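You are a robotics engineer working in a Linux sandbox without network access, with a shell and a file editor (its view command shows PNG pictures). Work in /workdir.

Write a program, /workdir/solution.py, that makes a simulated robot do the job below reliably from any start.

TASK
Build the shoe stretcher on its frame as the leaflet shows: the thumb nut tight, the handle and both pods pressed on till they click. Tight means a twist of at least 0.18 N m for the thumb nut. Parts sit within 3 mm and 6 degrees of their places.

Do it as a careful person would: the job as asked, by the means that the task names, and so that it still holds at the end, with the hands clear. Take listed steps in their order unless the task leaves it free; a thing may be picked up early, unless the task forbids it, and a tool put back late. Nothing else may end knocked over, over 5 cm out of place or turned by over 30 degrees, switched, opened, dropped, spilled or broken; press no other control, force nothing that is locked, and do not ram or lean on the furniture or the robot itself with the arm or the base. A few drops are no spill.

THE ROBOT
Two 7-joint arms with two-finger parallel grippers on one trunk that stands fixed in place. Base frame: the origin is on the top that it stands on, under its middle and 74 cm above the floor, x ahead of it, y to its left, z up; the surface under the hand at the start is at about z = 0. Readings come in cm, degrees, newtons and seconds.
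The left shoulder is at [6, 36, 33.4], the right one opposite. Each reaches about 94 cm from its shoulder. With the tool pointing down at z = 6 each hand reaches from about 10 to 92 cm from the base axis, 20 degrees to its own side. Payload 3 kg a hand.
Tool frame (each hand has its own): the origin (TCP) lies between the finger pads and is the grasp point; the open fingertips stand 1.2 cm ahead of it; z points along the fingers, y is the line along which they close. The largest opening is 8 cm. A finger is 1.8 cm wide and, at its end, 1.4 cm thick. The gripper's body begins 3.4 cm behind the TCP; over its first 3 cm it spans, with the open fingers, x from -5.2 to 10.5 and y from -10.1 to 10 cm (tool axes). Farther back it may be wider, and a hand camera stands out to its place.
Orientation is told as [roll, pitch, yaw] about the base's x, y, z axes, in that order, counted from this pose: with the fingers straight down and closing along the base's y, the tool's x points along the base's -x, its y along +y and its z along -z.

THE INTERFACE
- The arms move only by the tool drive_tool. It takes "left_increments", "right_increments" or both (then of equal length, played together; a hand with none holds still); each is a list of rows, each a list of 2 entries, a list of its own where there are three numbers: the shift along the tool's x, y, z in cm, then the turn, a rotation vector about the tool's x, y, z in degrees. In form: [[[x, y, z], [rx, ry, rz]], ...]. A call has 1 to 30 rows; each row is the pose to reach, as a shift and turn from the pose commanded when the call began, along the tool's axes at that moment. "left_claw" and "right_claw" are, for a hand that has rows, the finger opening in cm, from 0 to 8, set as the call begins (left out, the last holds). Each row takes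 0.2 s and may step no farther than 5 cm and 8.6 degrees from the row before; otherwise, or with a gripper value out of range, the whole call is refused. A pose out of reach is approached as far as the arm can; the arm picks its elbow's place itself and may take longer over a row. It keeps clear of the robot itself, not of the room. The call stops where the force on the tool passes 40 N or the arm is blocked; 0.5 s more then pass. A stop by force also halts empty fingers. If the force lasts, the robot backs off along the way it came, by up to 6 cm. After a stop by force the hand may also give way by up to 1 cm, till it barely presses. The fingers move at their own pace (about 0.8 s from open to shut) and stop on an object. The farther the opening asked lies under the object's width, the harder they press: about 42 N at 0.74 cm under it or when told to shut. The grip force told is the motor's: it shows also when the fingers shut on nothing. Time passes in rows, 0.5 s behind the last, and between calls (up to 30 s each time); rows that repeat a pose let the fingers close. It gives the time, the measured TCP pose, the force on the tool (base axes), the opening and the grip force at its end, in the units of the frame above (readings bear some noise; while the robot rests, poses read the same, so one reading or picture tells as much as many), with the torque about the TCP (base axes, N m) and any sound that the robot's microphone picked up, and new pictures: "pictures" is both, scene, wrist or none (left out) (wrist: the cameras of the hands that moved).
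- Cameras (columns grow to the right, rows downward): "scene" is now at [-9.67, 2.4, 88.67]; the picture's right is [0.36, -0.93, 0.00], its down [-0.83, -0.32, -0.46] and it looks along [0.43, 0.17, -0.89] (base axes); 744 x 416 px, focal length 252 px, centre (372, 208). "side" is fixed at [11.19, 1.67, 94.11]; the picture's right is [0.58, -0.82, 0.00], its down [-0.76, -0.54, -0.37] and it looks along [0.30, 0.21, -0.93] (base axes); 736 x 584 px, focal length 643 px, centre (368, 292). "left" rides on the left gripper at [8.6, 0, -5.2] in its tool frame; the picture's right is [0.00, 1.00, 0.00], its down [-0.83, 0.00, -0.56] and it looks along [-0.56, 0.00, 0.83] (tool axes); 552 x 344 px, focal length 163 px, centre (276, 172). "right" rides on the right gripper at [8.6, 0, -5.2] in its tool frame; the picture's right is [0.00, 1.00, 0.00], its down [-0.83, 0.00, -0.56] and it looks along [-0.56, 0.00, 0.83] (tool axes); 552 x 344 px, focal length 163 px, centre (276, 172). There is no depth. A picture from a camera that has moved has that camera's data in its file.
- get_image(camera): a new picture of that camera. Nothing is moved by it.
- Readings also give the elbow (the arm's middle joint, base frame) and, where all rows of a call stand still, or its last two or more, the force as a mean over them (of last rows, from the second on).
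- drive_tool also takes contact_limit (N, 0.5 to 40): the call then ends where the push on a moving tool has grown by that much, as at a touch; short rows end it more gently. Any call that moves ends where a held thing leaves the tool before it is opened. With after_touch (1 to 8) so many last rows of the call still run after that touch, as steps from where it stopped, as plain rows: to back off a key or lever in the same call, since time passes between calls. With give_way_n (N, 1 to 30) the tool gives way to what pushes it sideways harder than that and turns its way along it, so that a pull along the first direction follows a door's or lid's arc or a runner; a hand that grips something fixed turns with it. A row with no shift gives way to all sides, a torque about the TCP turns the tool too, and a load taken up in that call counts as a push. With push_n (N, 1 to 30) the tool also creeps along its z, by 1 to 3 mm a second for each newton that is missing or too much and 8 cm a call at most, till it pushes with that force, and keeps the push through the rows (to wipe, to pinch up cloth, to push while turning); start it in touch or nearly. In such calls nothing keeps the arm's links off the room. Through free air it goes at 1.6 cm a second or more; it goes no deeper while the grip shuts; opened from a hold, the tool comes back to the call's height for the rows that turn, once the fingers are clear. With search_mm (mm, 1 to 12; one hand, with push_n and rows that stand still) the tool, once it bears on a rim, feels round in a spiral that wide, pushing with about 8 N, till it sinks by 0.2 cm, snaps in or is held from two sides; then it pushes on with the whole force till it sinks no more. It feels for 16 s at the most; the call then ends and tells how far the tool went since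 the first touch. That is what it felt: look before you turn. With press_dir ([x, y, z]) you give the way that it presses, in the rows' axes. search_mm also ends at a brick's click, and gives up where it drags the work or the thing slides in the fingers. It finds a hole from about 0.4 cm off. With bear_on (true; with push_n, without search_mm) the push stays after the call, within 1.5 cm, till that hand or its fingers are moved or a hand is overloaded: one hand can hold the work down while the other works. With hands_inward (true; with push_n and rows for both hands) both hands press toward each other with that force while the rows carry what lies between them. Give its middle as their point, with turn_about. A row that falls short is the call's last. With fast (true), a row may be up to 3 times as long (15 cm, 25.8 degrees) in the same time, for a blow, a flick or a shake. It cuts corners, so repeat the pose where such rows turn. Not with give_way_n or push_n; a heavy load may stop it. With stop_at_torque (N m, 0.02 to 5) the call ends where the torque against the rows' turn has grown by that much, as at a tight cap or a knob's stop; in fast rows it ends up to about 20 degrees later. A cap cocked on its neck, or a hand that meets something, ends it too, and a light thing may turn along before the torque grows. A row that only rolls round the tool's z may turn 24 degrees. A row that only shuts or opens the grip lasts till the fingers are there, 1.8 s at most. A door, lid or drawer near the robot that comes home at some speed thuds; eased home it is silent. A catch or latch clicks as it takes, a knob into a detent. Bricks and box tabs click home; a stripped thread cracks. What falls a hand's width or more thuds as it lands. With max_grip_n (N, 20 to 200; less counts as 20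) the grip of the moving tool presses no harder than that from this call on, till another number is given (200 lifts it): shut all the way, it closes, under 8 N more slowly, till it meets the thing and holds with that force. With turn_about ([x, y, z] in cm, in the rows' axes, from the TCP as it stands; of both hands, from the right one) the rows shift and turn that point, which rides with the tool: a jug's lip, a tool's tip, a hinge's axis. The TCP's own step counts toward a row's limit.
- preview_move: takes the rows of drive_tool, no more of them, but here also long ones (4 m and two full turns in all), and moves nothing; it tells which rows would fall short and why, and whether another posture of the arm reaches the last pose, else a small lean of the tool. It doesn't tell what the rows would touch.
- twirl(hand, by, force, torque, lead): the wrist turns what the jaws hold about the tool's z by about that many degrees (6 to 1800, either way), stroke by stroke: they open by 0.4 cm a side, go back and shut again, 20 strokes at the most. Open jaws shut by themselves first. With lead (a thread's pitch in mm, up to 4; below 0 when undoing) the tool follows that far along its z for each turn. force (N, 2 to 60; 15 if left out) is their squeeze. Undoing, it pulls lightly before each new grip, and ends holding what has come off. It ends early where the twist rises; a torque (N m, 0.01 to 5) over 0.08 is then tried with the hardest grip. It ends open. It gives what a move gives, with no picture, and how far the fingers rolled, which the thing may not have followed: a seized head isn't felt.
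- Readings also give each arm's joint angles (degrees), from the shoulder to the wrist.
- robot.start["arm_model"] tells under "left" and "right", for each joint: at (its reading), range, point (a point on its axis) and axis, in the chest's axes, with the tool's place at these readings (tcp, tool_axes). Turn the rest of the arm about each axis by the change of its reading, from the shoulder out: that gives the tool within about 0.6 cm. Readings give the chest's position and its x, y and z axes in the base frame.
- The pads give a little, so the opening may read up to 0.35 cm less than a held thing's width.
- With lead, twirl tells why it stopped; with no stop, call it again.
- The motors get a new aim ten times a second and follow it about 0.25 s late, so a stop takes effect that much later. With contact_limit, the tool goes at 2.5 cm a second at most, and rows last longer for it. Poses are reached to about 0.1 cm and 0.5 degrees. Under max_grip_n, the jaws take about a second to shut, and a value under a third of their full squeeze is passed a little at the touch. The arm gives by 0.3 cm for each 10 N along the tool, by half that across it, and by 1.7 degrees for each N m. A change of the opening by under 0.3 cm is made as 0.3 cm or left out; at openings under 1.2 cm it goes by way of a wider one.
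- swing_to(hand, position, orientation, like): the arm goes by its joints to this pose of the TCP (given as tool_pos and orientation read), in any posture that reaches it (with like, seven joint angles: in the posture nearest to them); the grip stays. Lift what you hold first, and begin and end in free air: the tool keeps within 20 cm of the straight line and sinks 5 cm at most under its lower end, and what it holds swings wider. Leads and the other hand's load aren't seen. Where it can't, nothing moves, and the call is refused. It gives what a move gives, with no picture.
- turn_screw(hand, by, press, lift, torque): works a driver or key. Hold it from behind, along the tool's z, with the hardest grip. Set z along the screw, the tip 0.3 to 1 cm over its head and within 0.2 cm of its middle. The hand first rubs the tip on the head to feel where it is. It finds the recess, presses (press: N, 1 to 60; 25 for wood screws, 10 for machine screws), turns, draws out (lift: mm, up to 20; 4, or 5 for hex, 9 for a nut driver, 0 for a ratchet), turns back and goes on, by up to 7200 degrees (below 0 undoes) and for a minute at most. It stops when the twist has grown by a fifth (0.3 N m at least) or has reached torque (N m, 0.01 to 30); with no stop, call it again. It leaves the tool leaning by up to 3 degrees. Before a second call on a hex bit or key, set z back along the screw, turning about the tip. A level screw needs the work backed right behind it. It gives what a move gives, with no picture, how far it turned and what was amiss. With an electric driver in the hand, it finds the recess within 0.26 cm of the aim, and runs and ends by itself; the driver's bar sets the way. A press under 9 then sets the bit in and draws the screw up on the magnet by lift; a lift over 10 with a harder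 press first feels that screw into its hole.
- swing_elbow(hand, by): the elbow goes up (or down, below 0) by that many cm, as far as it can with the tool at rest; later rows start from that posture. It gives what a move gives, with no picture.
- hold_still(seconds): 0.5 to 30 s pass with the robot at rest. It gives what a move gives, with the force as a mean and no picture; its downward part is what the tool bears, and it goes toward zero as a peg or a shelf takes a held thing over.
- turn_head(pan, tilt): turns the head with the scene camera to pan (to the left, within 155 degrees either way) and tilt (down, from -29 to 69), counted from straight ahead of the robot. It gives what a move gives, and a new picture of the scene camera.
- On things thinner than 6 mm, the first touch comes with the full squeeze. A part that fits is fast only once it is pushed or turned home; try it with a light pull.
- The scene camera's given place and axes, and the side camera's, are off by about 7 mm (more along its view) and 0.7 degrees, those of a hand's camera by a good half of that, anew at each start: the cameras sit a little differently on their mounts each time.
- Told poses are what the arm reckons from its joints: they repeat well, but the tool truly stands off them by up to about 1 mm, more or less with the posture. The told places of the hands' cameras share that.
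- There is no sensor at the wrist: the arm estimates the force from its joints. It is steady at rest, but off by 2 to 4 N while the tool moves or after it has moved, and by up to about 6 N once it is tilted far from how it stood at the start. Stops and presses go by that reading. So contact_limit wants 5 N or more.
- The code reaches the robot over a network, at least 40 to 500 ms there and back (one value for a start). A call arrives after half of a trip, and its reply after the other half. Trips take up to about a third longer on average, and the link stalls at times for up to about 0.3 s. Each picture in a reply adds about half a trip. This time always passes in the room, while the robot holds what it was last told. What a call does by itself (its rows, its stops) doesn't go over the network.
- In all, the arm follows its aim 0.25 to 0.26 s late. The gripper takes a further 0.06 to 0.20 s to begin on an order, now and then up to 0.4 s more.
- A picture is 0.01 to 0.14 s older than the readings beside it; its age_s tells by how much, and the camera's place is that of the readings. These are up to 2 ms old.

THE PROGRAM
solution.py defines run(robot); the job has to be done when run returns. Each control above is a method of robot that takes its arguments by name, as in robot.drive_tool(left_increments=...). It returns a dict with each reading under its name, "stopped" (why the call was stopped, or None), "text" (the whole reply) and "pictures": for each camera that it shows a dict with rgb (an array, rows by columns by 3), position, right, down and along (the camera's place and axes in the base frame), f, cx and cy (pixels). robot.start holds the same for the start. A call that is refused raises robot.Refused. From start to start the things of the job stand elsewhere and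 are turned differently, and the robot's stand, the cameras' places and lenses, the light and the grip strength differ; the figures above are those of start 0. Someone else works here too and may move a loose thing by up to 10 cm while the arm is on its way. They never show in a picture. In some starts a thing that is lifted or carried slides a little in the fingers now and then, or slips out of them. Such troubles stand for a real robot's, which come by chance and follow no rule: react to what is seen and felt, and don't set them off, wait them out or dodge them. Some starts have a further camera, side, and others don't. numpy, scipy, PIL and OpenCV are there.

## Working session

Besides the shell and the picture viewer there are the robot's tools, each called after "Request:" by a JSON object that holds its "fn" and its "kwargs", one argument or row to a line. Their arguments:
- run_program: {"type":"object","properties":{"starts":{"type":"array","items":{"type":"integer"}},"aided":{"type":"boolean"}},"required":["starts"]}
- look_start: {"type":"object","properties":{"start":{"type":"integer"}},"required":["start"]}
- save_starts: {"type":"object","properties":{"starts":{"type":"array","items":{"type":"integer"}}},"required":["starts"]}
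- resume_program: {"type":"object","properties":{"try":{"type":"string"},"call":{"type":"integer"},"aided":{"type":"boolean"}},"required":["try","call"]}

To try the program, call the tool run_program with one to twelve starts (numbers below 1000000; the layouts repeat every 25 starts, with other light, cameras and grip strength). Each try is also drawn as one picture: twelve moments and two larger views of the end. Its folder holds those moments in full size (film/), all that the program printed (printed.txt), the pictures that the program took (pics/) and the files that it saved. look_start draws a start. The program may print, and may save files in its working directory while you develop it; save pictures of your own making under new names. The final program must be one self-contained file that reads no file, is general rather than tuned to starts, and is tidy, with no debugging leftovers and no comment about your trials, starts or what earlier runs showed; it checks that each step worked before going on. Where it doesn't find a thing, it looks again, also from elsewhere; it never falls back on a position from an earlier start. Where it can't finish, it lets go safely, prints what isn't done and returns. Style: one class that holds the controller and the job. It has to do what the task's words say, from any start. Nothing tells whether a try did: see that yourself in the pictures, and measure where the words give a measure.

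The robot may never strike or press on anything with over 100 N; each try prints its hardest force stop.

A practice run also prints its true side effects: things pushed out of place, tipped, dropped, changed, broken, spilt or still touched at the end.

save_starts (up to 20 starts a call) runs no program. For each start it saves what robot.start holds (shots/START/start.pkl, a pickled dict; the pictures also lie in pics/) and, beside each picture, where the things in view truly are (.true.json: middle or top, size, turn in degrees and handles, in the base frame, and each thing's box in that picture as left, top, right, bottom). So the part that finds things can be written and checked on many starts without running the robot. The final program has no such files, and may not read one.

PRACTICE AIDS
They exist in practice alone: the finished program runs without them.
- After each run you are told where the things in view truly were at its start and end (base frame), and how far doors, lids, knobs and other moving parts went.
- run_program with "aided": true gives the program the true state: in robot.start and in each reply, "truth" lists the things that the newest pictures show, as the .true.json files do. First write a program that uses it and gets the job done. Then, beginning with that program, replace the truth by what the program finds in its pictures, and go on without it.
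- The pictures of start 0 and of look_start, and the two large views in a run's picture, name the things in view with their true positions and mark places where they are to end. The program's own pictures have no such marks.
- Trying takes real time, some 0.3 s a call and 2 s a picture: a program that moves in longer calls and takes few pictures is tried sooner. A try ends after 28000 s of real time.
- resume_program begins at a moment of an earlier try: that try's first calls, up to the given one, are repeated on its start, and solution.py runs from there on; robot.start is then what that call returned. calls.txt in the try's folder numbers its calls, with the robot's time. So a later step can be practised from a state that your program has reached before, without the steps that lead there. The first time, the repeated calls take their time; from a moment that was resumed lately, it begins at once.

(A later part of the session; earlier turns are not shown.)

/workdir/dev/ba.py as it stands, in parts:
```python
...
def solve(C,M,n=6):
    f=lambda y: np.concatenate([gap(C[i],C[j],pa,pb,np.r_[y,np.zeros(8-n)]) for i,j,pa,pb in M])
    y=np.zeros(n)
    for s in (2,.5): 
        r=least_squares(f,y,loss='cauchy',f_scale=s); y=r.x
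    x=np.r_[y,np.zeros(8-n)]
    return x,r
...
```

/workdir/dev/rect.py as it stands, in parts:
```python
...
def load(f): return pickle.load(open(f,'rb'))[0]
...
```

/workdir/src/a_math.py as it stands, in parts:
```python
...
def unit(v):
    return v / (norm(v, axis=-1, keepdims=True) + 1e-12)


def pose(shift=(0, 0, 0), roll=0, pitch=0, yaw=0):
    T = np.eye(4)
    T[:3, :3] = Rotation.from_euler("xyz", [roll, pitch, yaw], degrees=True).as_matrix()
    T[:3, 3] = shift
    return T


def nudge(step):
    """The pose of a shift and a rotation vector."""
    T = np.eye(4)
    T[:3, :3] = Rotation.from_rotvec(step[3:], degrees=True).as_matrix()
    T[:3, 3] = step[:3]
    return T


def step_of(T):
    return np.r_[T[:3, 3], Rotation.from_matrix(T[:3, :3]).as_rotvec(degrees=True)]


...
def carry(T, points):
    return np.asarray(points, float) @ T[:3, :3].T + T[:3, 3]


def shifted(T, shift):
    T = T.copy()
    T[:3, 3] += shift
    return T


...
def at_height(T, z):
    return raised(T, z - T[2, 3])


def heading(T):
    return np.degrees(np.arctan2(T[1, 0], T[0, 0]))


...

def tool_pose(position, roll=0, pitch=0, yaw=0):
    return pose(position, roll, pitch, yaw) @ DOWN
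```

```bash
cd /workdir; cat > src/b_shapes.py <<'E'


# ---------------------------------------------------------------- meshes

def lathe(profile, at=(0, 0, 0), sides=16):
    """Rings round z from pairs of radius and height."""
    angle = np.arange(sides) * 2 * np.pi / sides
    return np.array([np.c_[r * np.cos(angle), r * np.sin(angle), np.full(sides, z)] for r, z in profile]) + at


def along_x(rings):
    return rings[..., [2, 0, 1]]


def prism(outline, low, high):
    return np.array([np.c_[outline, np.full(len(outline), z)] for z in (low, high)], float)


def box(x0, x1, y0, y1, z0, z1):
    return prism([(x0, y0), (x1, y0), (x1, y1), (x0, y1)], z0, z1)


def mirrored(xs, ys):
    return np.r_[np.c_[xs, ys], np.c_[xs, np.negative(ys)][::-1]]


def rim(x, y, z, radius, slope=(0, 0)):
    """The mouth of a hole that opens upward."""
    ring = lathe([(radius, 0)])[0]
    ring[:, 2] = ring[:, :2] @ slope
    return ring + (x, y, z)


def faces(rings):
    """Triangles of a closed stack of rings, and its edges, each with its ends and the normals on both sides."""
    ends = [np.broadcast_to(ring.mean(0), ring.shape)[None] for ring in (rings[0], rings[-1])]
    grid = np.concatenate([ends[0], rings, ends[1]])
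    turn = np.roll(grid, -1, 1)
    area = np.cross(turn[1:] - grid[:-1], grid[1:] - turn[:-1])
    out = 1 if (area * grid[1:]).sum() > 0 else -1
    normal = out * unit(area)
    triangles = [np.stack(corners[::out], 2).reshape(-1, 3, 3)
                 for corners in ((grid[:-1], turn[:-1], turn[1:]), (grid[:-1], turn[1:], grid[1:]))]
    edges = [np.stack(edge, 2).reshape(-1, 4, 3)
             for edge in ((grid[1:-1], turn[1:-1], normal[:-1], normal[1:]),
                          (grid[1:-2], grid[2:-1], normal[1:-1], np.roll(normal, 1, 1)[1:-1]))]
    return np.concatenate(triangles), np.concatenate(edges)


def edge_samples(edges, is_rim, spacing):
    length = norm(edges[:, 1] - edges[:, 0], axis=1)
    count = np.ceil(length / spacing - 1e-3).astype(int)
    share = np.concatenate([(np.arange(n) + 0.5) / n for n in count if n])[:, None]
    start, end, left, right = np.repeat(edges, count, 0).transpose(1, 0, 2)
    is_rim = np.repeat(is_rim, count)
    return Record(point=start + share * (end - start), tangent=unit(end - start), left=left, right=right,
                  length=np.repeat(length / np.maximum(count, 1), count), is_rim=is_rim,
                  crease=is_rim | ((left * right).sum(1) < 0.55))


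def skin(triangles, spacing):
    """Points spread evenly over triangles, and their normals."""
    area = np.cross(triangles[:, 1] - triangles[:, 0], triangles[:, 2] - triangles[:, 0])
    total = np.cumsum(norm(area, axis=1)) / 2
    which = np.searchsorted(total, np.arange(spacing ** 2 / 2, total[-1], spacing ** 2))
    a, b = np.outer([0.7548776662, 0.5698402910], np.arange(len(which))) % 1
    a, b = np.where(a + b > 1, [1 - a, 1 - b], [a, b])
    return np.einsum("in,nij->nj", [1 - a - b, a, b], triangles[which]), unit(area[which])


def mesh(painted, rims=(), bulk=()):
    """A thing made of solids, listed by paint. Bulk hides things and is in the way, but is not matched."""
    solids = [(paint, *faces(rings)) for paint, group in painted.items() for rings in group]
    edges = [solid[2] for solid in solids]
    plain = sum(map(len, edges))
    for ring in rims:
        turn = np.roll(ring, -1, 0)
        normal = np.broadcast_to(unit(np.cross(ring - ring.mean(0), turn - ring).sum(0)), ring.shape)
        edges.append(np.stack([ring, turn, normal, normal], 1))
    edges = np.concatenate(edges)
    is_rim = np.arange(len(edges)) >= plain
    triangles = np.concatenate([solid[1] for solid in solids] + [faces(rings)[0] for rings in bulk])
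    triangles = triangles[norm(np.cross(*np.diff(triangles, axis=1).transpose(1, 0, 2)), axis=1) > 1e-6]
    low, high = triangles.min((0, 1)), triangles.max((0, 1))
    size = norm(high - low)
    coats = {paint: skin(np.concatenate([s[1] for s in solids if s[0] == paint]), 0.3 * size ** 0.55) for paint in painted}
    fine = edge_samples(edges, is_rim, 0.35)
    return Record(triangles=triangles, fine=fine, coarse=edge_samples(edges, is_rim, 0.5 + size / 16), coats=coats,
                  cloud=np.r_[skin(triangles, 0.5)[0], fine.point[fine.crease]],
                  centre=(low + high) / 2, half=(high - low) / 2, radius=size / 2)


# ---------------------------------------------------------------- the things of the job

def toe_half(side, socket):
    """x runs toward the toe, y from the inner face."""
    xs = np.array([-7, -5.8, -4.28, -3, -1.7, -0.8, 0.3, 1.8, 3.2, 4.5, 5.6, 6.4, 7])
    heights = [4.42, 4.41, 4.41, 4.41, 4.4, 3.96, 3.51, 3.11, 2.79, 2.54, 2.37, 2.12, 1.67]
    widths = [2.1, 2.19, 2.68, 3.14, 3.63, 3.78, 3.78, 3.68, 3.45, 2.91, 2.27, 1.54, 0.56]
    setbacks = [0, 0, 0, 0.13, 0.27, 0.34, 0.37, 0.36, 0.33, 0.23, 0.11, 0, 0]
    powers = 2 / np.interp(xs, [-7, -4.5, -1.7, 2, 7], [8, 5.9, 2.5, 2.64, 2.94])
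    chamfers = np.interp(xs, [-7, -4.28], [0.71, 0])
    angle = np.linspace(0, np.pi / 2, 9)
    rings = []
    for x, height, width, setback, power, inner in zip(xs, heights, widths, setbacks, powers, chamfers):
        y = inner + setback + (width - inner - setback) * np.abs(np.cos(angle)) ** power
        rings.append(np.c_[np.full(10, x), side * np.r_[inner, y], np.r_[0, height * np.sin(angle) ** power]])
    rims = [rim(-4.44, side * 1.17, 4.41, 0.31), rim(4.16, side * 0.88, 2.57, 0.31, (-0.18, -0.14 * side)),
            rim(*socket, 0.265)]
    return mesh({"wood": [np.array(rings)]}, rims)


def heel_block():
    bottom = mirrored([2.83, 0.98, -0.52, -1.66, -2.41, -2.69], [2.81, 2.83, 2.7, 2.18, 1.36, 0.42])
    top = mirrored([2.85, 1.11, -0.27, -1.3, -1.88, -2.16], [2.32, 2.4, 2.3, 1.89, 1.25, 0.48])
    body = np.array([np.c_[bottom, np.zeros(12)], np.c_[top, np.full(12, 4.4)]])
    slot = np.array([(2.84, -0.5, 0), (2.84, 0.5, 0), (2.84, 0.5, 2.9), (2.84, -0.5, 2.9)])
    return mesh({"wood": [body]}, [rim(0.05, y, 4.4, 0.32) for y in (-1.3, 1.3)] + [slot])


def stretcher_frame():
    """x runs toward the toe; the origin lies on the table under the middle of the plate."""
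    def pin(x, y, top, radius=0.275):
        return lathe([(radius, 1.4), (radius, top - 0.2), (0.1, top)], (x, y, 0), 12)

    steel = [box(-11.55, 11.55, -2.08, 2.08, 1.1, 1.4), pin(4.12, 0, 6.9, 0.29)]
    tray = [box(-12.8, 12.8, -3.3, 3.3, 0, 1)]
    for side in (-1, 1):
        steel += [pin(-7.28, 1.3 * side, 5.6), pin(1.92, 1.6 * side, 6.3), pin(10.5, 1.3 * side, 3.1)]
        tray += [box(-10.65, 10.65, 2.15 * side, 3.3 * side, 1, 1.38), box(11.6 * side, 12.8 * side, -2.95, 2.95, 1, 1.38)]
    for x in (-11.18, -2.27):
        prong = np.array([(0.45, 3.4), (1.09, 3.4), (1.09, 4.8), (0.69, 4.8), (0.45, 4.35)])
        steel += [box(x - 0.3, x + 0.3, -1.09, 1.09, 1.4, 3.4)]
        steel += [along_x(prism(prong * (side, 1), x - 0.3, x + 0.3)) for side in (-1, 1)]
    return mesh({"steel": steel}, bulk=tray)


def cone_spindle():
    shaft = [(0.3, -8.4), (0.39, -8.2), (0.39, 3.55), (0.79, 3.55), (0.79, 3.85), (0.39, 3.85),
             (0.39, 4.67), (0.79, 4.67), (0.79, 5), (0.39, 5), (0.39, 5.5)]
    return mesh({"steel": [along_x(lathe(shaft))], "brass": [along_x(lathe([(0.93, 5.5), (0.93, 5.75), (0.31, 8.4)]))]})


def ring_part(paint, radius, half, bore, sides):
    rims = [along_x(rim(0, 0, half, bore)), along_x(rim(0, 0, -half, bore))[::-1]]
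    return mesh({paint: [along_x(lathe([(radius, -half), (radius, half)], sides=sides))]}, rims)


def bunion_pod(paint):
    profile = [(0.15, -1.15), (0.47, -1.06), (0.7, -0.84), (0.8, -0.57), (0.8, 0.27), (0.25, 0.27), (0.25, 1), (0.135, 1.17)]
    return mesh({paint: [along_x(lathe(profile))]})


SOCKETS = {"white pod": (0.97, 2.08, 2.72), "blue pod": (1.96, -2.08, 2.42)}
SHAPES = {
    "frame": stretcher_frame(),
    "left half": toe_half(1, SOCKETS["white pod"]),
    "right half": toe_half(-1, SOCKETS["blue pod"]),
    "spindle": cone_spindle(),
    "heel": heel_block(),
    "yoke": mesh({"steel": [prism(mirrored([-1.91, -0.52, 1.93], [2.24, 2.26, 0.69]), -0.15, 0.15)]},
                 [rim(-1.14, 1.6, 0.15, 0.325), rim(-1.14, -1.6, 0.15, 0.325), rim(1.06, 0, 0.15, 0.34)]),
    "nut": ring_part("brass", 1.3, 0.7, 0.3, 20),
    "wheel": ring_part("red", 1.92, 0.7, 0.45, 24),
    "handle": mesh({"black": [along_x(lathe([(0.94, -2.35), (1.15, -2.26), (1.24, -2.05), (1.24, 2.2)], sides=20))]},
                   [along_x(rim(0, 0, 2.2, 0.41))]),
    "white pod": bunion_pod("white"),
    "blue pod": bunion_pod("blue"),
    "rest": mesh({"wood": [box(-16.7, 9.4, -2.6, 2.6, 0, 0.4), box(-14.5, -12.1, -1.6, 1.6, 0.4, 2.1)]
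                  + [box(*span, -0.8, 0.8, 0.4, 2.35) for span in ((-6.6, -5.6), (1.8, 3), (6.4, 7.2))]}),
    "board": mesh({"wood": [box(-8.9, 16.1, -3, 3, 0, 0.4), box(-7.5, -5.3, -1.3, 1.3, 0.4, 2), box(-1, 0.6, -0.8, 0.8, 0.4, 1.6)]
                   + [lathe([(0.7, 0.4), (0.7, 2.1)], (x, 0, 0)) for x in (9.6, 14.2)]}),
}
E
cat > dev/lib.py <<'E'
import sys,pickle,glob,time,json
import numpy as np,cv2
sys.path.insert(0,'/workdir/dev')
for _f in sorted(glob.glob('/workdir/src/[a-y]_*.py')):
    exec(compile(open(_f).read(),_f,'exec'),globals())
np.set_printoptions(precision=2,suppress=True,linewidth=200)
TN={'left toe half':'left half','right toe half':'right half','heel block':'heel','cone spindle':'spindle','knurled wheel':'wheel','yoke plate':'yoke','thumb nut':'nut','stretcher handle':'handle','white bunion pod':'white pod','blue bunion pod':'blue pod','stretcher frame':'frame'}
def true_pose(n,t):
    c,y=t['centre'],t['yaw']
    if n=='frame': return pose((c[0],c[1],0),yaw=y)
    if 'half' in n: return pose(c,yaw=y)@pose((0,-1.9 if n[0]=='l' else 1.9,-2.2))
    if n=='heel': return pose(c,yaw=y)@pose((-.07,0,-2.2))
    if n=='yoke': return pose(c,yaw=y)
    if n=='nut': return pose(c,pitch=90)
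    return pose(c,yaw=y+180)
def truths(V):
    out={}
    for p,d,T in V:
        for t in (T['things'] if isinstance(T,dict) else T):
            if t['name'] in TN: out[TN[t['name']]]=true_pose(TN[t['name']],t)
    return out
def grid(ims,n):
    h=max(i.shape[0] for i in ims); w=max(i.shape[1] for i in ims)
    ims=[cv2.copyMakeBorder(i,0,h-i.shape[0],0,w-i.shape[1],cv2.BORDER_CONSTANT) for i in ims]
    while len(ims)%n: ims.append(ims[0]*0)
    return np.vstack([np.hstack(ims[i:i+n]) for i in range(0,len(ims),n)])
E
python -c "
import time;t=time.time()
exec(open('dev/lib.py').read());print(time.time()-t)
for n,s in SHAPES.items(): print(n,len(s.triangles),len(s.fine.point),len(s.coarse.point),len(s.cloud),{k:len(v[0]) for k,v in s.coats.items()})"
```

```text
1.1563913822174072
frame 712 1852 656 4152 {'steel': 88}
left half 260 1009 370 941 {'wood': 98}
right half 260 1009 370 941 {'wood': 98}
spindle 448 1200 544 435 {'steel': 21, 'brass': 7}
heel 48 331 147 726 {'wood': 129}
yoke 24 140 94 263 {'steel': 49}
nut 80 192 112 199 {'brass': 54}
wheel 96 224 128 287 {'red': 66}
handle 160 456 236 231 {'black': 71}
white pod 256 320 272 74 {'white': 32}
blue pod 256 320 272 74 {'blue': 32}
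rest 80 628 124 2112 {'wood': 111}
board 176 728 192 2109 {'wood': 120}
```

```bash
cd /workdir; cat > src/d_vision.py <<'E'


# ---------------------------------------------------------------- pictures

PALM_ROW = 286


def camera_pose(picture):
    T = pose(picture["position"])
    T[:3, :3] = Rotation.from_matrix(np.transpose([picture[k] for k in ("right", "down", "along")])).as_matrix()
    return T


def project(view, points):
    local = (points - view.camera[:3, 3]) @ view.camera[:3, :3]
    return view.centre + view.f * local[..., :2] / np.maximum(local[..., 2:], 1)


def sample(image, pixels, method=cv2.INTER_LINEAR):
    """Values at any array of pixels; zero outside of the picture."""
    flat = pixels.reshape(-1, 2).astype(np.float32)
    rows = np.resize(flat, (len(flat) // 256 + 1, 256, 2))
    values = cv2.remap(image, rows, None, method).reshape(-1, *image.shape[2:])
    return values[:len(flat)].reshape(pixels.shape[:-1] + image.shape[2:])


def fingers(opening):
    """The two fingers as solids in the tool frame."""
    levels = ((1.2, 0.9, 0, 1.3), (-0.6, 0.9, 0, 1.45), (-2.4, 1.1, 0.7, 2.7), (-3.4, 1.1, 0.7, 2.7))
    return [np.array([box(-x, x, side * (opening / 2 + inner), side * (opening / 2 + outer), z, z)[0]
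                      for z, x, inner, outer in levels]) for side in (-1, 1)]


def make_view(picture, tool, opening, mount):
    image = picture["rgb"].astype(np.float32)
    solids = [carry(tool, rings) for rings in fingers(opening)]
    view = Record(image=image, tool=tool, camera=tool @ mount, f=picture["f"],
                  centre=np.array([picture["cx"], picture["cy"]]) - 0.5,
                  fingers=np.concatenate([faces(rings)[0] for rings in solids]))
    free = np.zeros(image.shape[:2], np.uint8)
    free[:PALM_ROW] = 1
    for rings in solids:
        cv2.fillConvexPoly(free, cv2.convexHull(project(view, rings.reshape(-1, 3)).astype(np.int32)), 0)
    view.free = cv2.erode(free, np.ones((7, 7), np.uint8)).astype(np.float32)
    return view


# ---------------------------------------------------------------- measuring a pose

def drawn(edges, eye):
    """Which edge samples show as an outline or a crease, from one eye or from rows of them (the thing's axes)."""
    distance = norm(eye - edges.point.mean(0), axis=-1, keepdims=True)
    left, right = ((eye @ side.T - (side * edges.point).sum(1)) / distance for side in (edges.left, edges.right))
    return (left * right < 0) | (edges.crease & (np.minimum(left, right) > np.where(edges.is_rim, 0.3, 0.1)))


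def hidden(eye, points, triangles, slack):
    """Which points lie more than slack behind a triangle."""
    corners = (triangles - eye).astype(np.float32)
    normal = np.cross(corners[:, 1] - corners[:, 0], corners[:, 2] - corners[:, 0])
    depth = (normal * corners[:, 0]).sum(1)
    corners, normal, depth = corners[depth < 0], normal[depth < 0], depth[depth < 0]
    ray = points - eye
    ray = (ray * (1 - slack / norm(ray, axis=1))[:, None]).astype(np.float32)
    hit = ray @ normal.T < depth
    for i in range(3):
        hit &= ray @ np.cross(corners[:, i], corners[:, i - 2]).T < 0
    return hit.any(1)


def edge_near(view, pixels, normal, reach):
    """How far along the normals the likeliest edges lie, and their contrast."""
    steps = np.arange(-reach - 1, reach + 1.01, 0.5)
    beside = normal[:, ::-1] * (1, -1) * np.array([-0.8, 0, 0.8])[:, None, None]
    profile = sample(view.image, (pixels + beside)[:, :, None] + steps[:, None] * normal[:, None], cv2.INTER_CUBIC).mean(0)
    change = profile[:, 2:] - profile[:, :-2]
    slope = np.sqrt((change ** 2).mean(2) + 4 * change.var(2))
    peak = (slope[:, 1:-1] >= slope[:, :-2]) & (slope[:, 1:-1] > slope[:, 2:])
    merit = peak * np.sqrt(slope[:, 1:-1]) * np.exp(-0.5 * (steps[2:-2] / (0.8 * reach)) ** 2)
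    best, rows = merit.argmax(1), np.arange(len(pixels))
    before, top, after = (slope[rows, best + k] for k in range(3))
    offset = steps[best + 2] + 0.5 * np.clip(0.5 * (before - after) / (before - 2 * top + after - 1e-9), -0.5, 0.5)
    return offset, peak.any(1) * top / (profile.mean((1, 2)) + 25)


def match(shape, T, view, covers, reach):
    """Pairs a thing's edges with those of a picture; reach is in cm at the thing."""
    edges, eye = shape.fine, view.camera[:3, 3]
    index = np.flatnonzero(drawn(edges, carry(inv(T), eye)))
    points = carry(T, edges.point[index])
    pixels = project(view, points)
    depth = (points - eye) @ view.camera[:3, 2]
    tangent = (project(view, points + 0.05 * edges.tangent[index] @ T[:3, :3].T) - pixels) / 0.05
    length = norm(tangent, axis=1) * edges.length[index]
    keep = (pixels > 5).all(1) & (pixels < (view.image.shape[1] - 6, PALM_ROW)).all(1) & (depth > 2) & (length > 0.3)
    keep[keep] = ~hidden(eye, points[keep], carry(T, shape.triangles), np.where(edges.is_rim[index[keep]], 1.3, 0.25))
    keep[keep] = ~hidden(eye, points[keep], np.concatenate([view.fingers, covers]), 0.15)
    points, pixels, depth, normal = points[keep], pixels[keep], depth[keep], unit(tangent[keep])[:, ::-1] * (1, -1)
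    span = np.round(np.clip(reach * view.f / max(norm(carry(T, shape.centre) - eye), 8), 1.5, 14))
    offset, contrast = edge_near(view, pixels, normal, span)
    slope = np.c_[view.f * normal, -(normal * (pixels - view.centre)).sum(1)] / depth[:, None]
    return Record(points=points, pixels=pixels, slope=slope @ view.camera[:3, :3].T, offset=offset,
                  length=np.minimum(length[keep], 4) / 4, sure=np.minimum(contrast / 0.09, 1) ** 2,
                  tolerance=np.full(len(offset), span / 4))


def joined(matches):
    return Record(**{key: np.concatenate([vars(m)[key] for m in matches]) for key in vars(matches[0])})


def rates(found, frame):
    """Pixels that matched edges move for each cm and degree of a step in the given frame."""
    slope = found.slope @ frame[:3, :3]
    return np.c_[slope, np.radians(np.cross(carry(inv(frame), found.points), slope))]


def best_step(J, found, pull, spread):
    """Robust least squares with a prior that lies at pull."""
    step = np.zeros(len(spread))
    for power in (1, 1, 1, 2, 2, 2):
        weight = found.length * found.sure / (1 + ((found.offset - J @ step) / found.tolerance) ** 2) ** power
        step = np.linalg.solve((J.T * weight) @ J + np.diag(spread ** -2.0), (J.T * weight) @ found.offset + pull / spread ** 2)
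    return step


def refine(shape, T, views, covers, spread, reaches, prior=None, axes=np.eye(4)):
    """The pose that fits the pictures best. Spread: how far it may lie from the prior, along and about the axes."""
    prior = T if prior is None else prior
    for reach in reaches:
        found = joined([match(shape, T, view, covers, reach) for view in views])
        pivot = shifted(axes, carry(T, shape.centre) - axes[:3, 3])
        step = best_step(rates(found, pivot), found, step_of(inv(pivot) @ prior @ inv(T) @ pivot), np.array(spread, float))
        T = pivot @ nudge(step) @ inv(pivot) @ T
    return T


def support(shape, T, views, covers):
    """The share of a thing's edges that the pictures bear out."""
    found = joined([match(shape, T, view, covers, 0.3) for view in views])
    return (found.length * found.sure * np.exp(-found.offset ** 2 / 2)).sum() / (found.length.sum() + 1)


def calibrate(frame, views, mount):
    """The pose of the frame and the camera's true mount, from pictures of the frame from several sides."""
    told, level = mount, at_height(pose(frame[:3, 3], yaw=heading(frame)), 0)
    for reach in (0.9, 0.7, 0.5, 0.4, 0.3, 0.2, 0.2, 0.15, 0.15):
        matches = [match(SHAPES["frame"], frame, view, NOTHING, reach) for view in views]
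        found = joined(matches)
        J = np.c_[rates(found, frame), -np.concatenate([rates(m, view.camera) for m, view in zip(matches, views)])]
        step = best_step(J, found, np.r_[step_of(inv(frame) @ level), step_of(inv(mount) @ told)],
                         np.array([3, 3, 0.02, 0.1, 0.1, 10, 0.4, 0.4, 0.6, 0.4, 0.4, 0.4]))
        frame, mount = frame @ nudge(step[:6]), mount @ nudge(step[6:])
        for view in views:
            view.camera = view.tool @ mount
    return frame, mount


NOTHING = np.zeros((0, 3, 3))
E
cat >> dev/lib.py <<'E'
def load_survey(f):
    V,start,scene=pickle.load(open(f,'rb'))
    tools=[tool_pose(d['left_tool_pos'],*d['left_orientation']) for p,d,t in V]
    mount=inv(tools[0])@camera_pose(V[0][0])
    return [make_view(p,T,d['left_opening'],mount) for (p,d,t),T in zip(V,tools)],mount,truths(V)
def crop(view,items,size=220,covers=None,pad=8):
    ms=[match(SHAPES[n],T,view,NOTHING if covers is None else covers,.3) for n,T in items]; uv=ms[0].pixels
    if len(uv)<3: return np.zeros((size,size,3),np.uint8)
    lo=np.maximum(uv.min(0).astype(int)-pad,0); hi=uv.max(0).astype(int)+pad
    im=view.image[lo[1]:hi[1],lo[0]:hi[0],::-1]; k=size/max(im.shape[:2]); im=cv2.resize(np.clip(im*max(1,110/im.mean()),0,255).astype(np.uint8),None,fx=k,fy=k,interpolation=cv2.INTER_CUBIC)
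    for m in ms:
        for p,w,o in zip(m.pixels,m.sure,m.offset): cv2.circle(im,tuple(np.round(((p-lo+.5)*k-.5)*8).astype(int)),7,(0,255,0) if w>.4 and abs(o)<1 else (255,0,255),-1,cv2.LINE_AA,3)
    return np.ascontiguousarray(im[::-1,::-1])
E
cat > dev/t_cal.py <<'E'
exec(open('/workdir/dev/lib.py').read())
for f in sorted(glob.glob('/workdir/runs/019*/survey.pkl')):
    views,mount,tr=load_survey(f); t=time.time()
    F,M=calibrate(tr['frame'],views[1:],mount)
    print(f[23:26],'mount',step_of(inv(mount)@M),'frame',step_of(inv(tr['frame'])@F)[[0,1,2,5]],'sup %.2f'%support(SHAPES['frame'],F,views[1:],NOTHING),'%.1fs'%(time.time()-t))
    print('     per view',' '.join(str(step_of(inv(F)@refine(SHAPES['frame'],F,[v],NOTHING,[.3,.3,.3,.01,.01,.01],[.3,.2,.15,.15]))[:3]) for v in (views[2],views[5],views[8])))
E
python dev/t_cal.py
```

```text
101 mount [-0.09 -0.28  0.   -0.25 -0.03  0.25] frame [ 0.12  0.07  0.   -0.12] sup 0.75 0.8s
     per view [-0.02  0.05  0.04] [-0.01 -0.02  0.1 ] [0.   0.   0.03]
103 mount [-0.12 -0.24 -0.02 -0.08  0.17 -0.29] frame [ 0.06  0.    0.   -0.06] sup 0.70 0.8s
     per view [-0.03  0.01 -0.04] [ 0.04  0.   -0.05] [0.01 0.01 0.02]
106 mount [ 0.56  0.06  0.26  0.18 -0.5   0.19] frame [0.1  0.02 0.   0.02] sup 0.82 0.8s
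     per view [0.   0.   0.05] [-0.01 -0.02  0.01] [0.01 0.01 0.01]
107 mount [ 0.08 -0.12  0.66 -0.04 -0.22  0.04] frame [ 0.08 -0.01  0.   -0.04] sup 0.85 0.8s
     per view [-0.02  0.   -0.02] [-0.   -0.    0.03] [-0.01 -0.   -0.04]
109 mount [ 0.52  0.1  -0.98  0.18 -0.09  0.38] frame [ 0.03 -0.03 -0.    0.02] sup 0.72 0.8s
     per view [-0.01  0.03 -0.07] [-0.02 -0.02  0.01] [ 0.02 -0.02 -0.02]
113 mount [-0.06 -0.17  0.52  0.12 -0.04  0.3 ] frame [ 0.09  0.    0.   -0.11] sup 0.80 0.8s
     per view [-0.02  0.04  0.  ] [-0.01  0.01  0.06] [-0.01 -0.01  0.02]
114 mount [ 0.26  0.19 -0.51  0.14  0.4  -0.13] frame [ 0.08 -0.03 -0.   -0.  ] sup 0.82 0.8s
     per view [-0.    0.01  0.05] [-0.03 -0.02  0.02] [ 0.01 -0.    0.03]
116 mount [-0.02 -0.27  0.32 -0.32 -0.    0.16] frame [ 0.06 -0.07  0.   -0.08] sup 0.80 0.8s
     per view [ 0.    0.01 -0.05] [-0.    0.    0.01] [ 0.   -0.01 -0.  ]
117 mount [ 0.14 -0.42  0.76 -0.01  0.33 -0.3 ] frame [0.   0.06 0.   0.03] sup 0.65 0.8s
     per view [ 0.03 -0.02  0.12] [-0.05 -0.02  0.1 ] [ 0.02 -0.02 -0.03]
120 mount [-0.03 -0.11 -0.59  0.06  0.49 -0.21] frame [ 0.06 -0.02 -0.   -0.06] sup 0.79 0.8s
     per view [-0.01  0.03 -0.  ] [-0.06 -0.01  0.02] [ 0.01 -0.01 -0.01]
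123 mount [ 0.16 -0.11 -0.34 -0.02  0.37 -0.36] frame [ 0.03 -0.04 -0.    0.01] sup 0.82 0.9s
     per view [-0.02 -0.   -0.03] [ 0.   -0.01 -0.03] [ 0.01 -0.01 -0.01]
124 mount [-0.13  0.24  0.46 -0.19 -0.26 -0.28] frame [ 0.05 -0.03  0.   -0.02] sup 0.80 0.8s
     per view [-0.01 -0.    0.03] [-0.03 -0.02  0.08] [ 0.   -0.   -0.03]
```

```bash
cd /workdir; cat > dev/t_fing.py <<'E'
exec(open('/workdir/dev/lib.py').read())
ims=[]
for f in sorted(glob.glob('/workdir/runs/019*/survey.pkl'))[2:10:1]:
    views,mount,tr=load_survey(f)
    F,M=calibrate(tr['frame'],views[1:],mount); v=views[4]
    im=cv2.resize(v.image[190:330,90:230,::-1].astype(np.uint8),None,fx=3,fy=3,interpolation=cv2.INTER_CUBIC)
    for rings in fingers(7.99):
        uv=(project(v,carry(v.tool,rings))-(90,190)+.5)*3-.5
        cv2.polylines(im,np.round(uv*8).astype(np.int32),True,(0,255,0),1,cv2.LINE_AA,3)
    ims.append(im)
cv2.imwrite('/workdir/pics/v1.png',grid(ims,4))
E
python dev/t_fing.py
```

```text
(no output)
```

View /workdir/pics/v1.png

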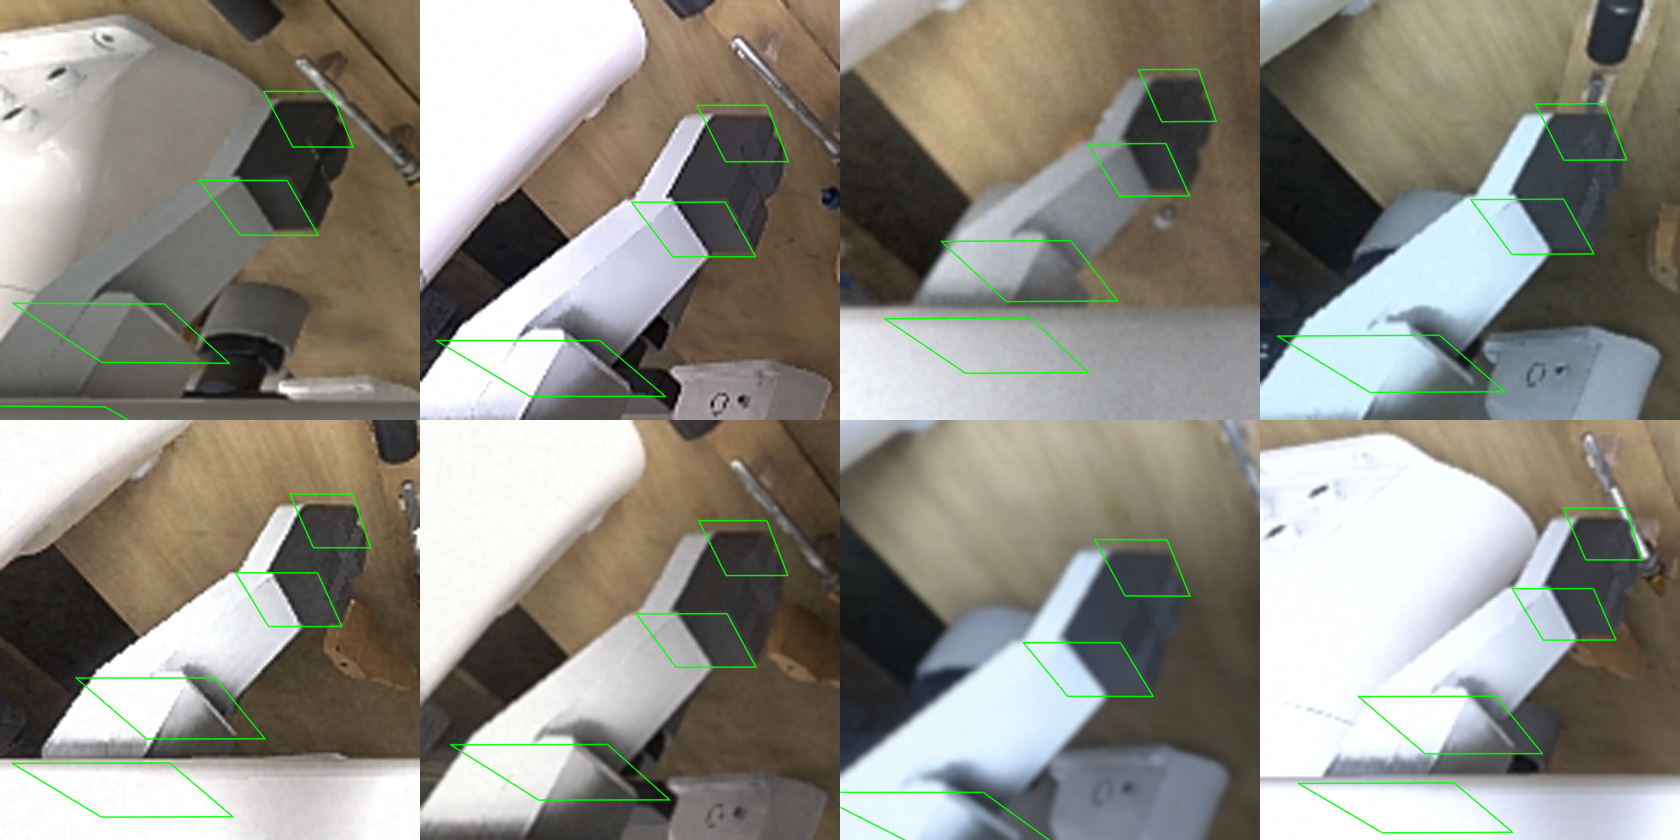

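```bash
cd /workdir; sed -i 's/levels = ((1.2, 0.9, 0, 1.3), (-0.6, 0.9, 0, 1.45), (-2.4, 1.1, 0.7, 2.7), (-3.4, 1.1, 0.7, 2.7))/levels = ((1.15, 0.9, 0, 1.6), (-0.6, 0.95, 0, 1.7), (-2.4, 1.1, 0.7, 2.9), (-3.4, 1.1, 0.7, 2.9))/' src/d_vision.py
cat > dev/t_fit.py <<'E'
exec(open('/workdir/dev/lib.py').read())
DB={};ims=[]
for f in sorted(glob.glob('/workdir/runs/019*/survey.pkl')):
    views,mount,tr=load_survey(f); t=time.time()
    F,M=calibrate(tr['frame'],views[1:],mount); views[0].camera=views[0].tool@M
    W={'frame':F}; o=[]
    for n,T in tr.items():
        if n=='frame': continue
        c=carry(T,SHAPES[n].centre)
        vs=sorted([v for v in views if sample(v.free,project(v,c[None]))[0]>.9],key=lambda v:norm(v.camera[:3,3]-c))[:5]
        cands=[T@pose(yaw=a) for a in range(0,360,45)] if 'pod' in n else [T,pose(T[:3,3],yaw=90)] if n=='wheel' else [T]
        cands=[refine(SHAPES[n],C,vs,NOTHING,[1,1,.3,5,5,20],[.5,.3,.2,.15]) for C in cands]
        s=[support(SHAPES[n],C,vs,NOTHING) for C in cands]; B=cands[int(np.argmax(s))]; W[n]=B
        d=carry(B,SHAPES[n].centre)-c
        o.append(f"{n[:7]} {d[0]:.2f},{d[1]:.2f},{d[2]:.2f} {(heading(B)-heading(T)+180)%360-180 if n!='nut' else 0:.0f} s{max(s):.2f}/{len(vs)}")
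        ims.append(crop(vs[0],[(n,B)],160))
    DB[f[23:26]]=(M,W)
    print(f[23:26],' | '.join(o).replace('0.','.'),'%.0fs'%(time.time()-t))
pickle.dump(DB,open('/workdir/dev/db.pk','wb'))
cv2.imwrite('/workdir/pics/v1.png',grid(ims[:80],10))
E
python dev/t_fit.py
```

```text
101 left ha .10,-.03,-.01 0 s.89/5 | right h .10,-.00,-.03 -0 s.78/5 | heel .06,.00,-.00 1 s.80/5 | spindle .05,-.03,.00 -0 s.83/5 | wheel .16,-.02,.03 123 s.83/4 | yoke .19,-.07,-.06 1 s.85/5 | nut -.11,-.05,-.04 0 s.54/5 | handle .16,-.15,-.10 -0 s.88/5 | white p .12,-.03,.05 -1 s.83/5 | blue po .11,-.08,.02 -0 s.93/5 3s
103 left ha .02,-.02,.04 -0 s.66/5 | right h -.05,.04,-.01 -0 s.83/5 | heel -.01,-.04,-.03 0 s.78/5 | spindle .00,.08,.07 -0 s.75/5 | wheel .02,-.05,.05 1 s.84/5 | yoke -.05,-.06,.02 1 s.80/5 | nut -.07,-.05,-.09 0 s.69/4 | handle -.06,-.18,-.14 -0 s.78/5 | white p .04,.01,.10 -1 s.76/3 | blue po -.05,-.02,.00 -2 s.87/5 3s
106 left ha -.00,.05,.01 -0 s.84/5 | right h -.00,-.02,-.02 -0 s.88/5 | heel -.03,-.01,-.01 -0 s.82/5 | spindle -.01,.02,.02 -0 s.86/5 | wheel .09,.02,.01 180 s.91/5 | yoke .01,-.02,-.06 0 s.89/5 | nut .03,-.02,-.03 0 s.80/5 | handle .09,-.12,-.06 -0 s.87/3 | white p -.01,-.02,-.00 -0 s.91/5 | blue po -.00,-.04,.01 -1 s.92/5 2s
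107 left ha .06,.04,.04 0 s.86/5 | right h .02,-.05,-.01 -0 s.91/5 | heel .08,.03,-.02 1 s.87/5 | spindle .00,.00,.04 -0 s.87/5 | wheel -.01,-.09,.01 0 s.90/5 | yoke .01,-.02,-.04 0 s.90/5 | nut .01,-.06,.04 0 s.79/5 | handle .06,-.15,-.01 -0 s.94/3 | white p -.00,-.07,-.01 -1 s.93/5 | blue po .06,-.03,.02 -0 s.92/5 2s
109 left ha -.03,.15,.02 0 s.77/5 | right h .01,.08,.01 0 s.83/5 | heel -.07,.06,-.08 -0 s.66/2 | spindle -.00,.17,.06 0 s.78/5 | wheel .00,-.04,-.01 179 s.85/5 | yoke -.02,-.01,-.06 -0 s.80/5 | nut -.01,.01,.02 0 s.77/5 | handle -.05,-.17,-.11 0 s.75/5 | white p .03,.03,.04 2 s.77/5 | blue po .40,.14,.03 177 s.77/5 3s
113 left ha .00,.02,-.01 -0 s.89/5 | right h -.07,.01,-.10 -0 s.78/5 | heel .09,.07,-.07 0 s.77/5 | spindle .11,.06,.04 -1 s.86/3 | wheel .09,.02,-.04 0 s.88/5 | yoke .03,-.02,-.07 -1 s.89/5 | nut -.01,.03,-.10 0 s.73/5 | handle -.02,-.06,-.09 0 s.92/5 | white p .03,.04,-.03 2 s.86/4 | blue po -.01,-.06,-.04 2 s.77/4 2s
114 left ha -.07,-.03,-.00 1 s.90/5 | right h -.02,.06,-.04 0 s.84/4 | heel -.04,-.02,-.06 -1 s.91/5 | spindle .00,.07,.07 -0 s.87/5 | wheel -.02,.02,-.00 179 s.91/4 | yoke -.07,.04,-.07 -0 s.90/5 | nut -.08,-.08,-.03 0 s.80/5 | handle -.06,-.20,-.04 -1 s.93/5 | white p -.03,-.03,-.01 1 s.90/5 | blue po -.10,-.06,.01 -0 s.93/2 2s
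116 left ha -.09,.04,.07 -0 s.82/5 | right h -.09,-.04,.00 -0 s.84/5 | heel -.07,.01,-.03 -0 s.80/5 | spindle -.09,.11,.05 0 s.84/5 | wheel -.08,-.01,.07 7 s.88/4 | yoke -.08,.04,.05 0 s.87/5 | nut -.03,.04,.02 0 s.79/5 | handle -.01,-.18,.04 1 s.89/3 | white p -.05,-.01,.03 -0 s.91/5 | blue po -.05,-.06,.09 91 s.86/5 3s
117 left ha .21,.16,.02 0 s.64/5 | right h .00,.04,-.08 0 s.60/5 | heel .01,.03,.01 0 s.65/5 | spindle .04,.10,.01 0 s.74/5 | wheel .06,.02,.06 1 s.78/4 | yoke -.03,.18,.14 -0 s.79/5 | nut .07,.14,.16 0 s.70/5 | handle -.01,-.04,-.17 1 s.79/5 | white p -.02,.08,.02 2 s.73/5 | blue po .13,.13,.02 1 s.85/5 3s
120 left ha -.02,.00,-.03 -0 s.91/5 | right h -.07,.05,-.11 -0 s.77/5 | heel .03,.03,-.07 -0 s.81/5 | spindle .01,.04,.02 -0 s.86/5 | wheel -.01,-.05,.02 0 s.87/5 | yoke -.05,.06,-.02 -1 s.82/5 | nut -.05,.02,-.03 0 s.77/5 | handle .00,-.10,-.08 1 s.89/5 | white p -.02,.09,-.03 -0 s.83/5 | blue po .06,-.00,-.02 1 s.87/5 3s
123 left ha -.02,.10,.06 -0 s.82/5 | right h -.09,.07,.02 0 s.89/5 | heel -.06,-.01,-.01 0 s.86/5 | spindle -.09,.09,.07 0 s.86/5 | wheel -.02,.02,.02 -0 s.89/5 | yoke -.03,-.00,-.05 -0 s.88/5 | nut -.04,-.01,.00 0 s.75/5 | handle -.01,-.11,.01 1 s.89/4 | white p -.09,.05,.01 -1 s.85/5 | blue po -.07,.09,.03 0 s.94/5 3s
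124 left ha .11,.00,-.12 0 s.90/5 | right h -.02,.02,-.03 0 s.88/5 | heel .06,-.00,-.07 -1 s.85/3 | spindle -.02,.03,-.06 1 s.82/5 | wheel -.01,.01,.00 0 s.89/5 | yoke .04,.03,-.04 -0 s.85/5 | nut -.06,.04,-.05 0 s.81/5 | handle .01,-.13,-.10 1 s.93/3 | white p .04,.01,.00 -2 s.86/5 | blue po .03,.01,-.01 1 s.95/5 2s
```

View /workdir/pics/v1.png

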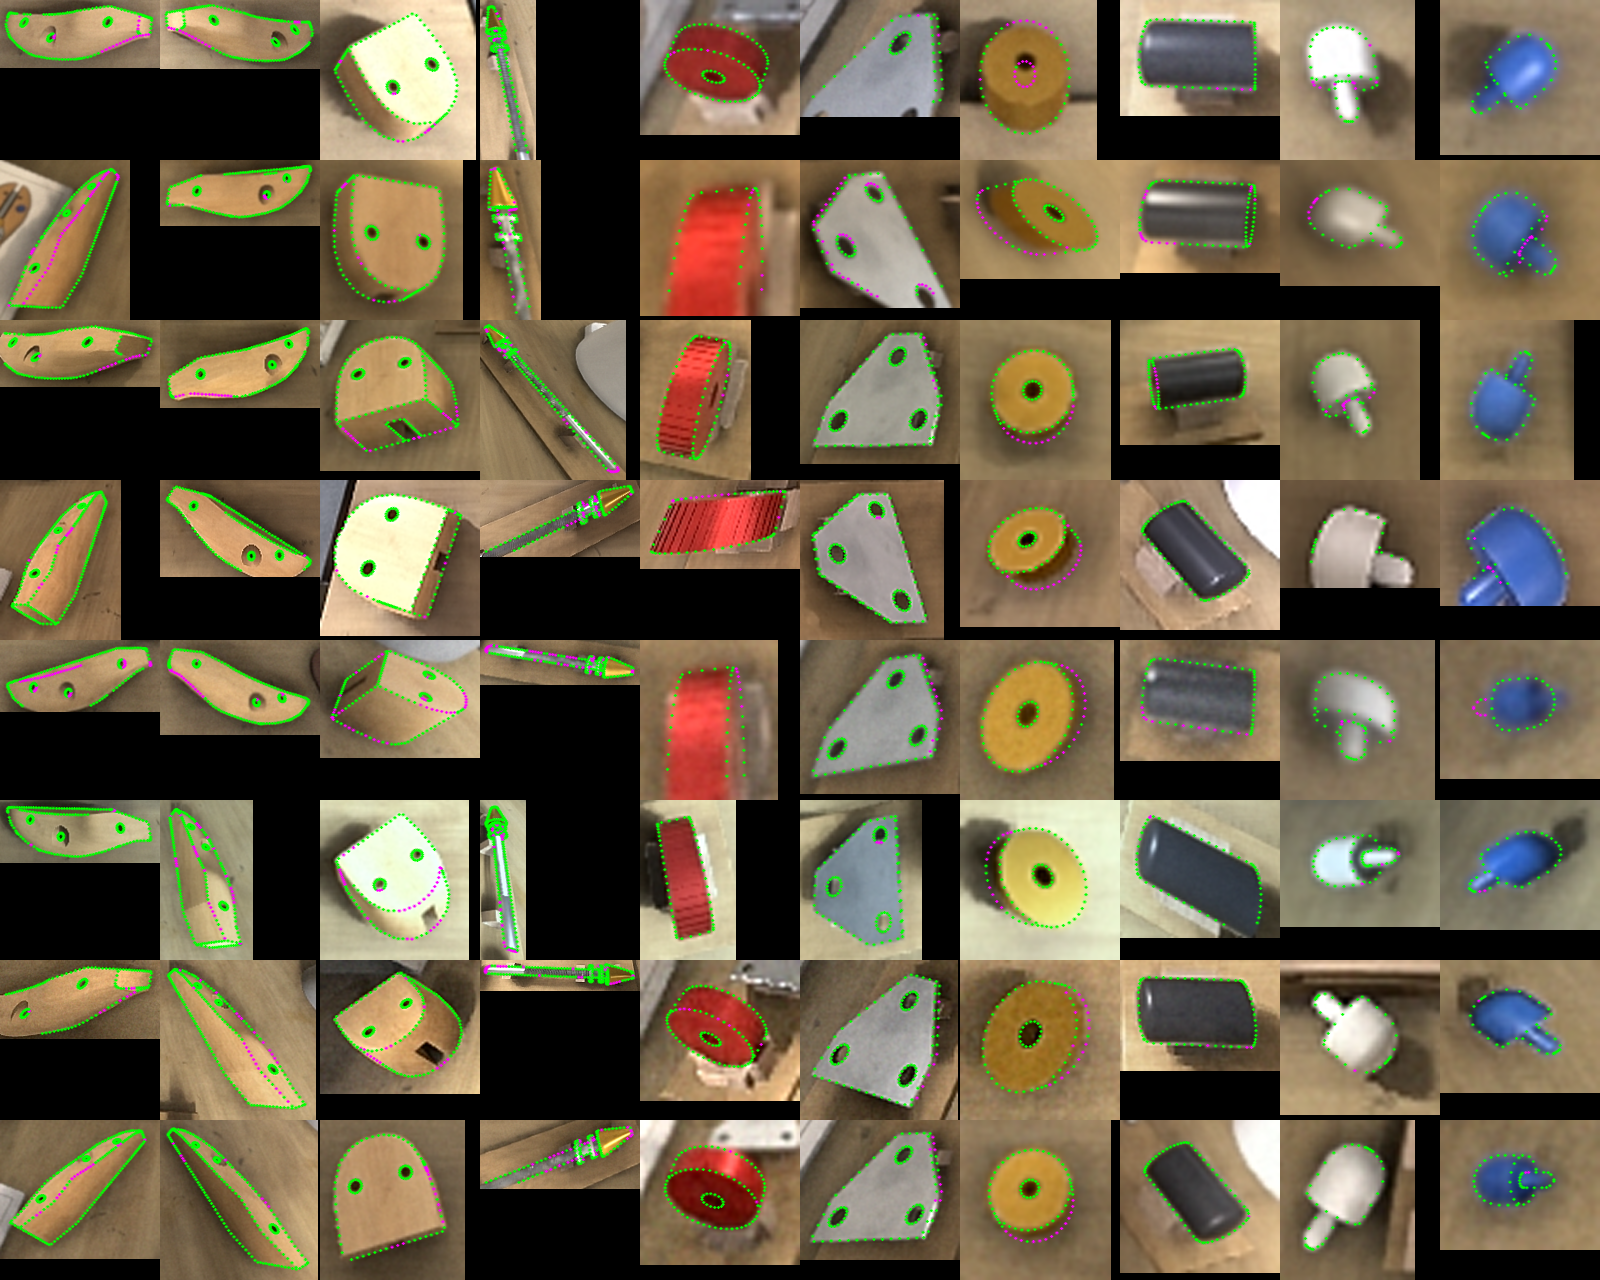

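```bash
cd /workdir; cat > dev/t_nut.py <<'E'
exec(open('/workdir/dev/lib.py').read())
DB=pickle.load(open('/workdir/dev/db.pk','rb')); ims=[]
for s,n in (('101','nut'),('107','nut'),('116','nut'),('123','handle')):
    views,mount,tr=load_survey(f'/workdir/runs/019_start{s}/survey.pkl'); M,W=DB[s]; c=W[n][:3,3]; k=0
    for v in sorted(views,key=lambda v:norm(v.tool[:3,3]-c)):
        v.camera=v.tool@M
        if sample(v.free,project(v,c[None]))[0]<.9 or k>=6: continue
        k+=1; z=unit(c-v.camera[:3,3]); x=unit(np.cross(z,(0,0,1))); y=np.cross(z,x); a=np.linspace(-1,1,200)*(2 if n=='nut' else 3)
        im=sample(v.image,project(v,c+a[None,:,None]*x+a[:,None,None]*y),cv2.INTER_CUBIC)[...,::-1]
        ims.append(np.clip(im*130/im.mean(),0,255).astype(np.uint8))
    ims+=[ims[0]*0]*(6-k)
for f in glob.glob('/workdir/runs/01*/*thumb*.pkl')[:6]:
    p=pickle.load(open(f,'rb'))[0]; ims.append(cv2.resize(p['rgb'][185:265,236:316,::-1],(200,200),interpolation=cv2.INTER_CUBIC)[::-1,::-1]); print(f)
cv2.imwrite('/workdir/pics/v1.png',grid(ims,6))
E
python dev/t_nut.py; ls runs/01[0-4]*/*.pkl | tr '\n' ' '
```

```text
/workdir/runs/011_start0/down_thumb.pkl
/workdir/runs/011_start0/over_thumb.pkl
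/workdir/runs/014_start0/down_thumb.pkl
/workdir/runs/014_start0/over_thumb.pkl
/workdir/runs/012_start0/down_thumb.pkl
/workdir/runs/012_start0/over_thumb.pkl
runs/010_start0/donel.pkl runs/010_start0/doner.pkl runs/010_start0/downl.pkl runs/010_start0/downr.pkl runs/010_start0/heldl.pkl runs/010_start0/heldr.pkl runs/010_start0/overl.pkl runs/010_start0/overr.pkl runs/011_start0/done_heel.pkl runs/011_start0/done_spindle.pkl runs/011_start0/done_yoke.pkl runs/011_start0/down_heel.pkl runs/011_start0/down_spindle.pkl runs/011_start0/down_thumb.pkl runs/011_start0/down_yoke.pkl runs/011_start0/over_heel.pkl runs/011_start0/over_spindle.pkl runs/011_start0/over_thumb.pkl runs/011_start0/over_yoke.pkl runs/012_start0/done_cone.pkl runs/012_start0/done_heel.pkl runs/012_start0/done_left toe.pkl runs/012_start0/done_right toe.pkl runs/012_start0/done_yoke.pkl runs/012_start0/down_cone.pkl runs/012_start0/down_heel.pkl runs/012_start0/down_left toe.pkl runs/012_start0/down_right toe.pkl runs/012_start0/down_thumb.pkl runs/012_start0/down_yoke.pkl runs/012_start0/over_cone.pkl runs/012_start0/over_heel.pkl runs/012_start0/over_left toe.pkl runs/012_start0/over_right toe.pkl runs/012_start0/over_thumb.pkl runs/012_start0/over_yoke.pkl runs/013_start0/done_cone.pkl runs/013_start0/done_heel.pkl runs/013_start0/done_yoke.pkl runs/013_start0/down_cone.pkl runs/013_start0/down_heel.pkl runs/013_start0/down_thumb.pkl runs/013_start0/down_yoke.pkl runs/013_start0/over_cone.pkl runs/013_start0/over_heel.pkl runs/013_start0/over_thumb.pkl runs/013_start0/over_yoke.pkl runs/014_start0/done_cone.pkl runs/014_start0/done_heel.pkl runs/014_start0/done_yoke.pkl runs/014_start0/down_cone.pkl runs/014_start0/down_heel.pkl runs/014_start0/down_thumb.pkl runs/014_start0/down_yoke.pkl runs/014_start0/over_cone.pkl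 runs/014_start0/over_heel.pkl runs/014_start0/over_thumb.pkl runs/014_start0/over_yoke.pkl 
```

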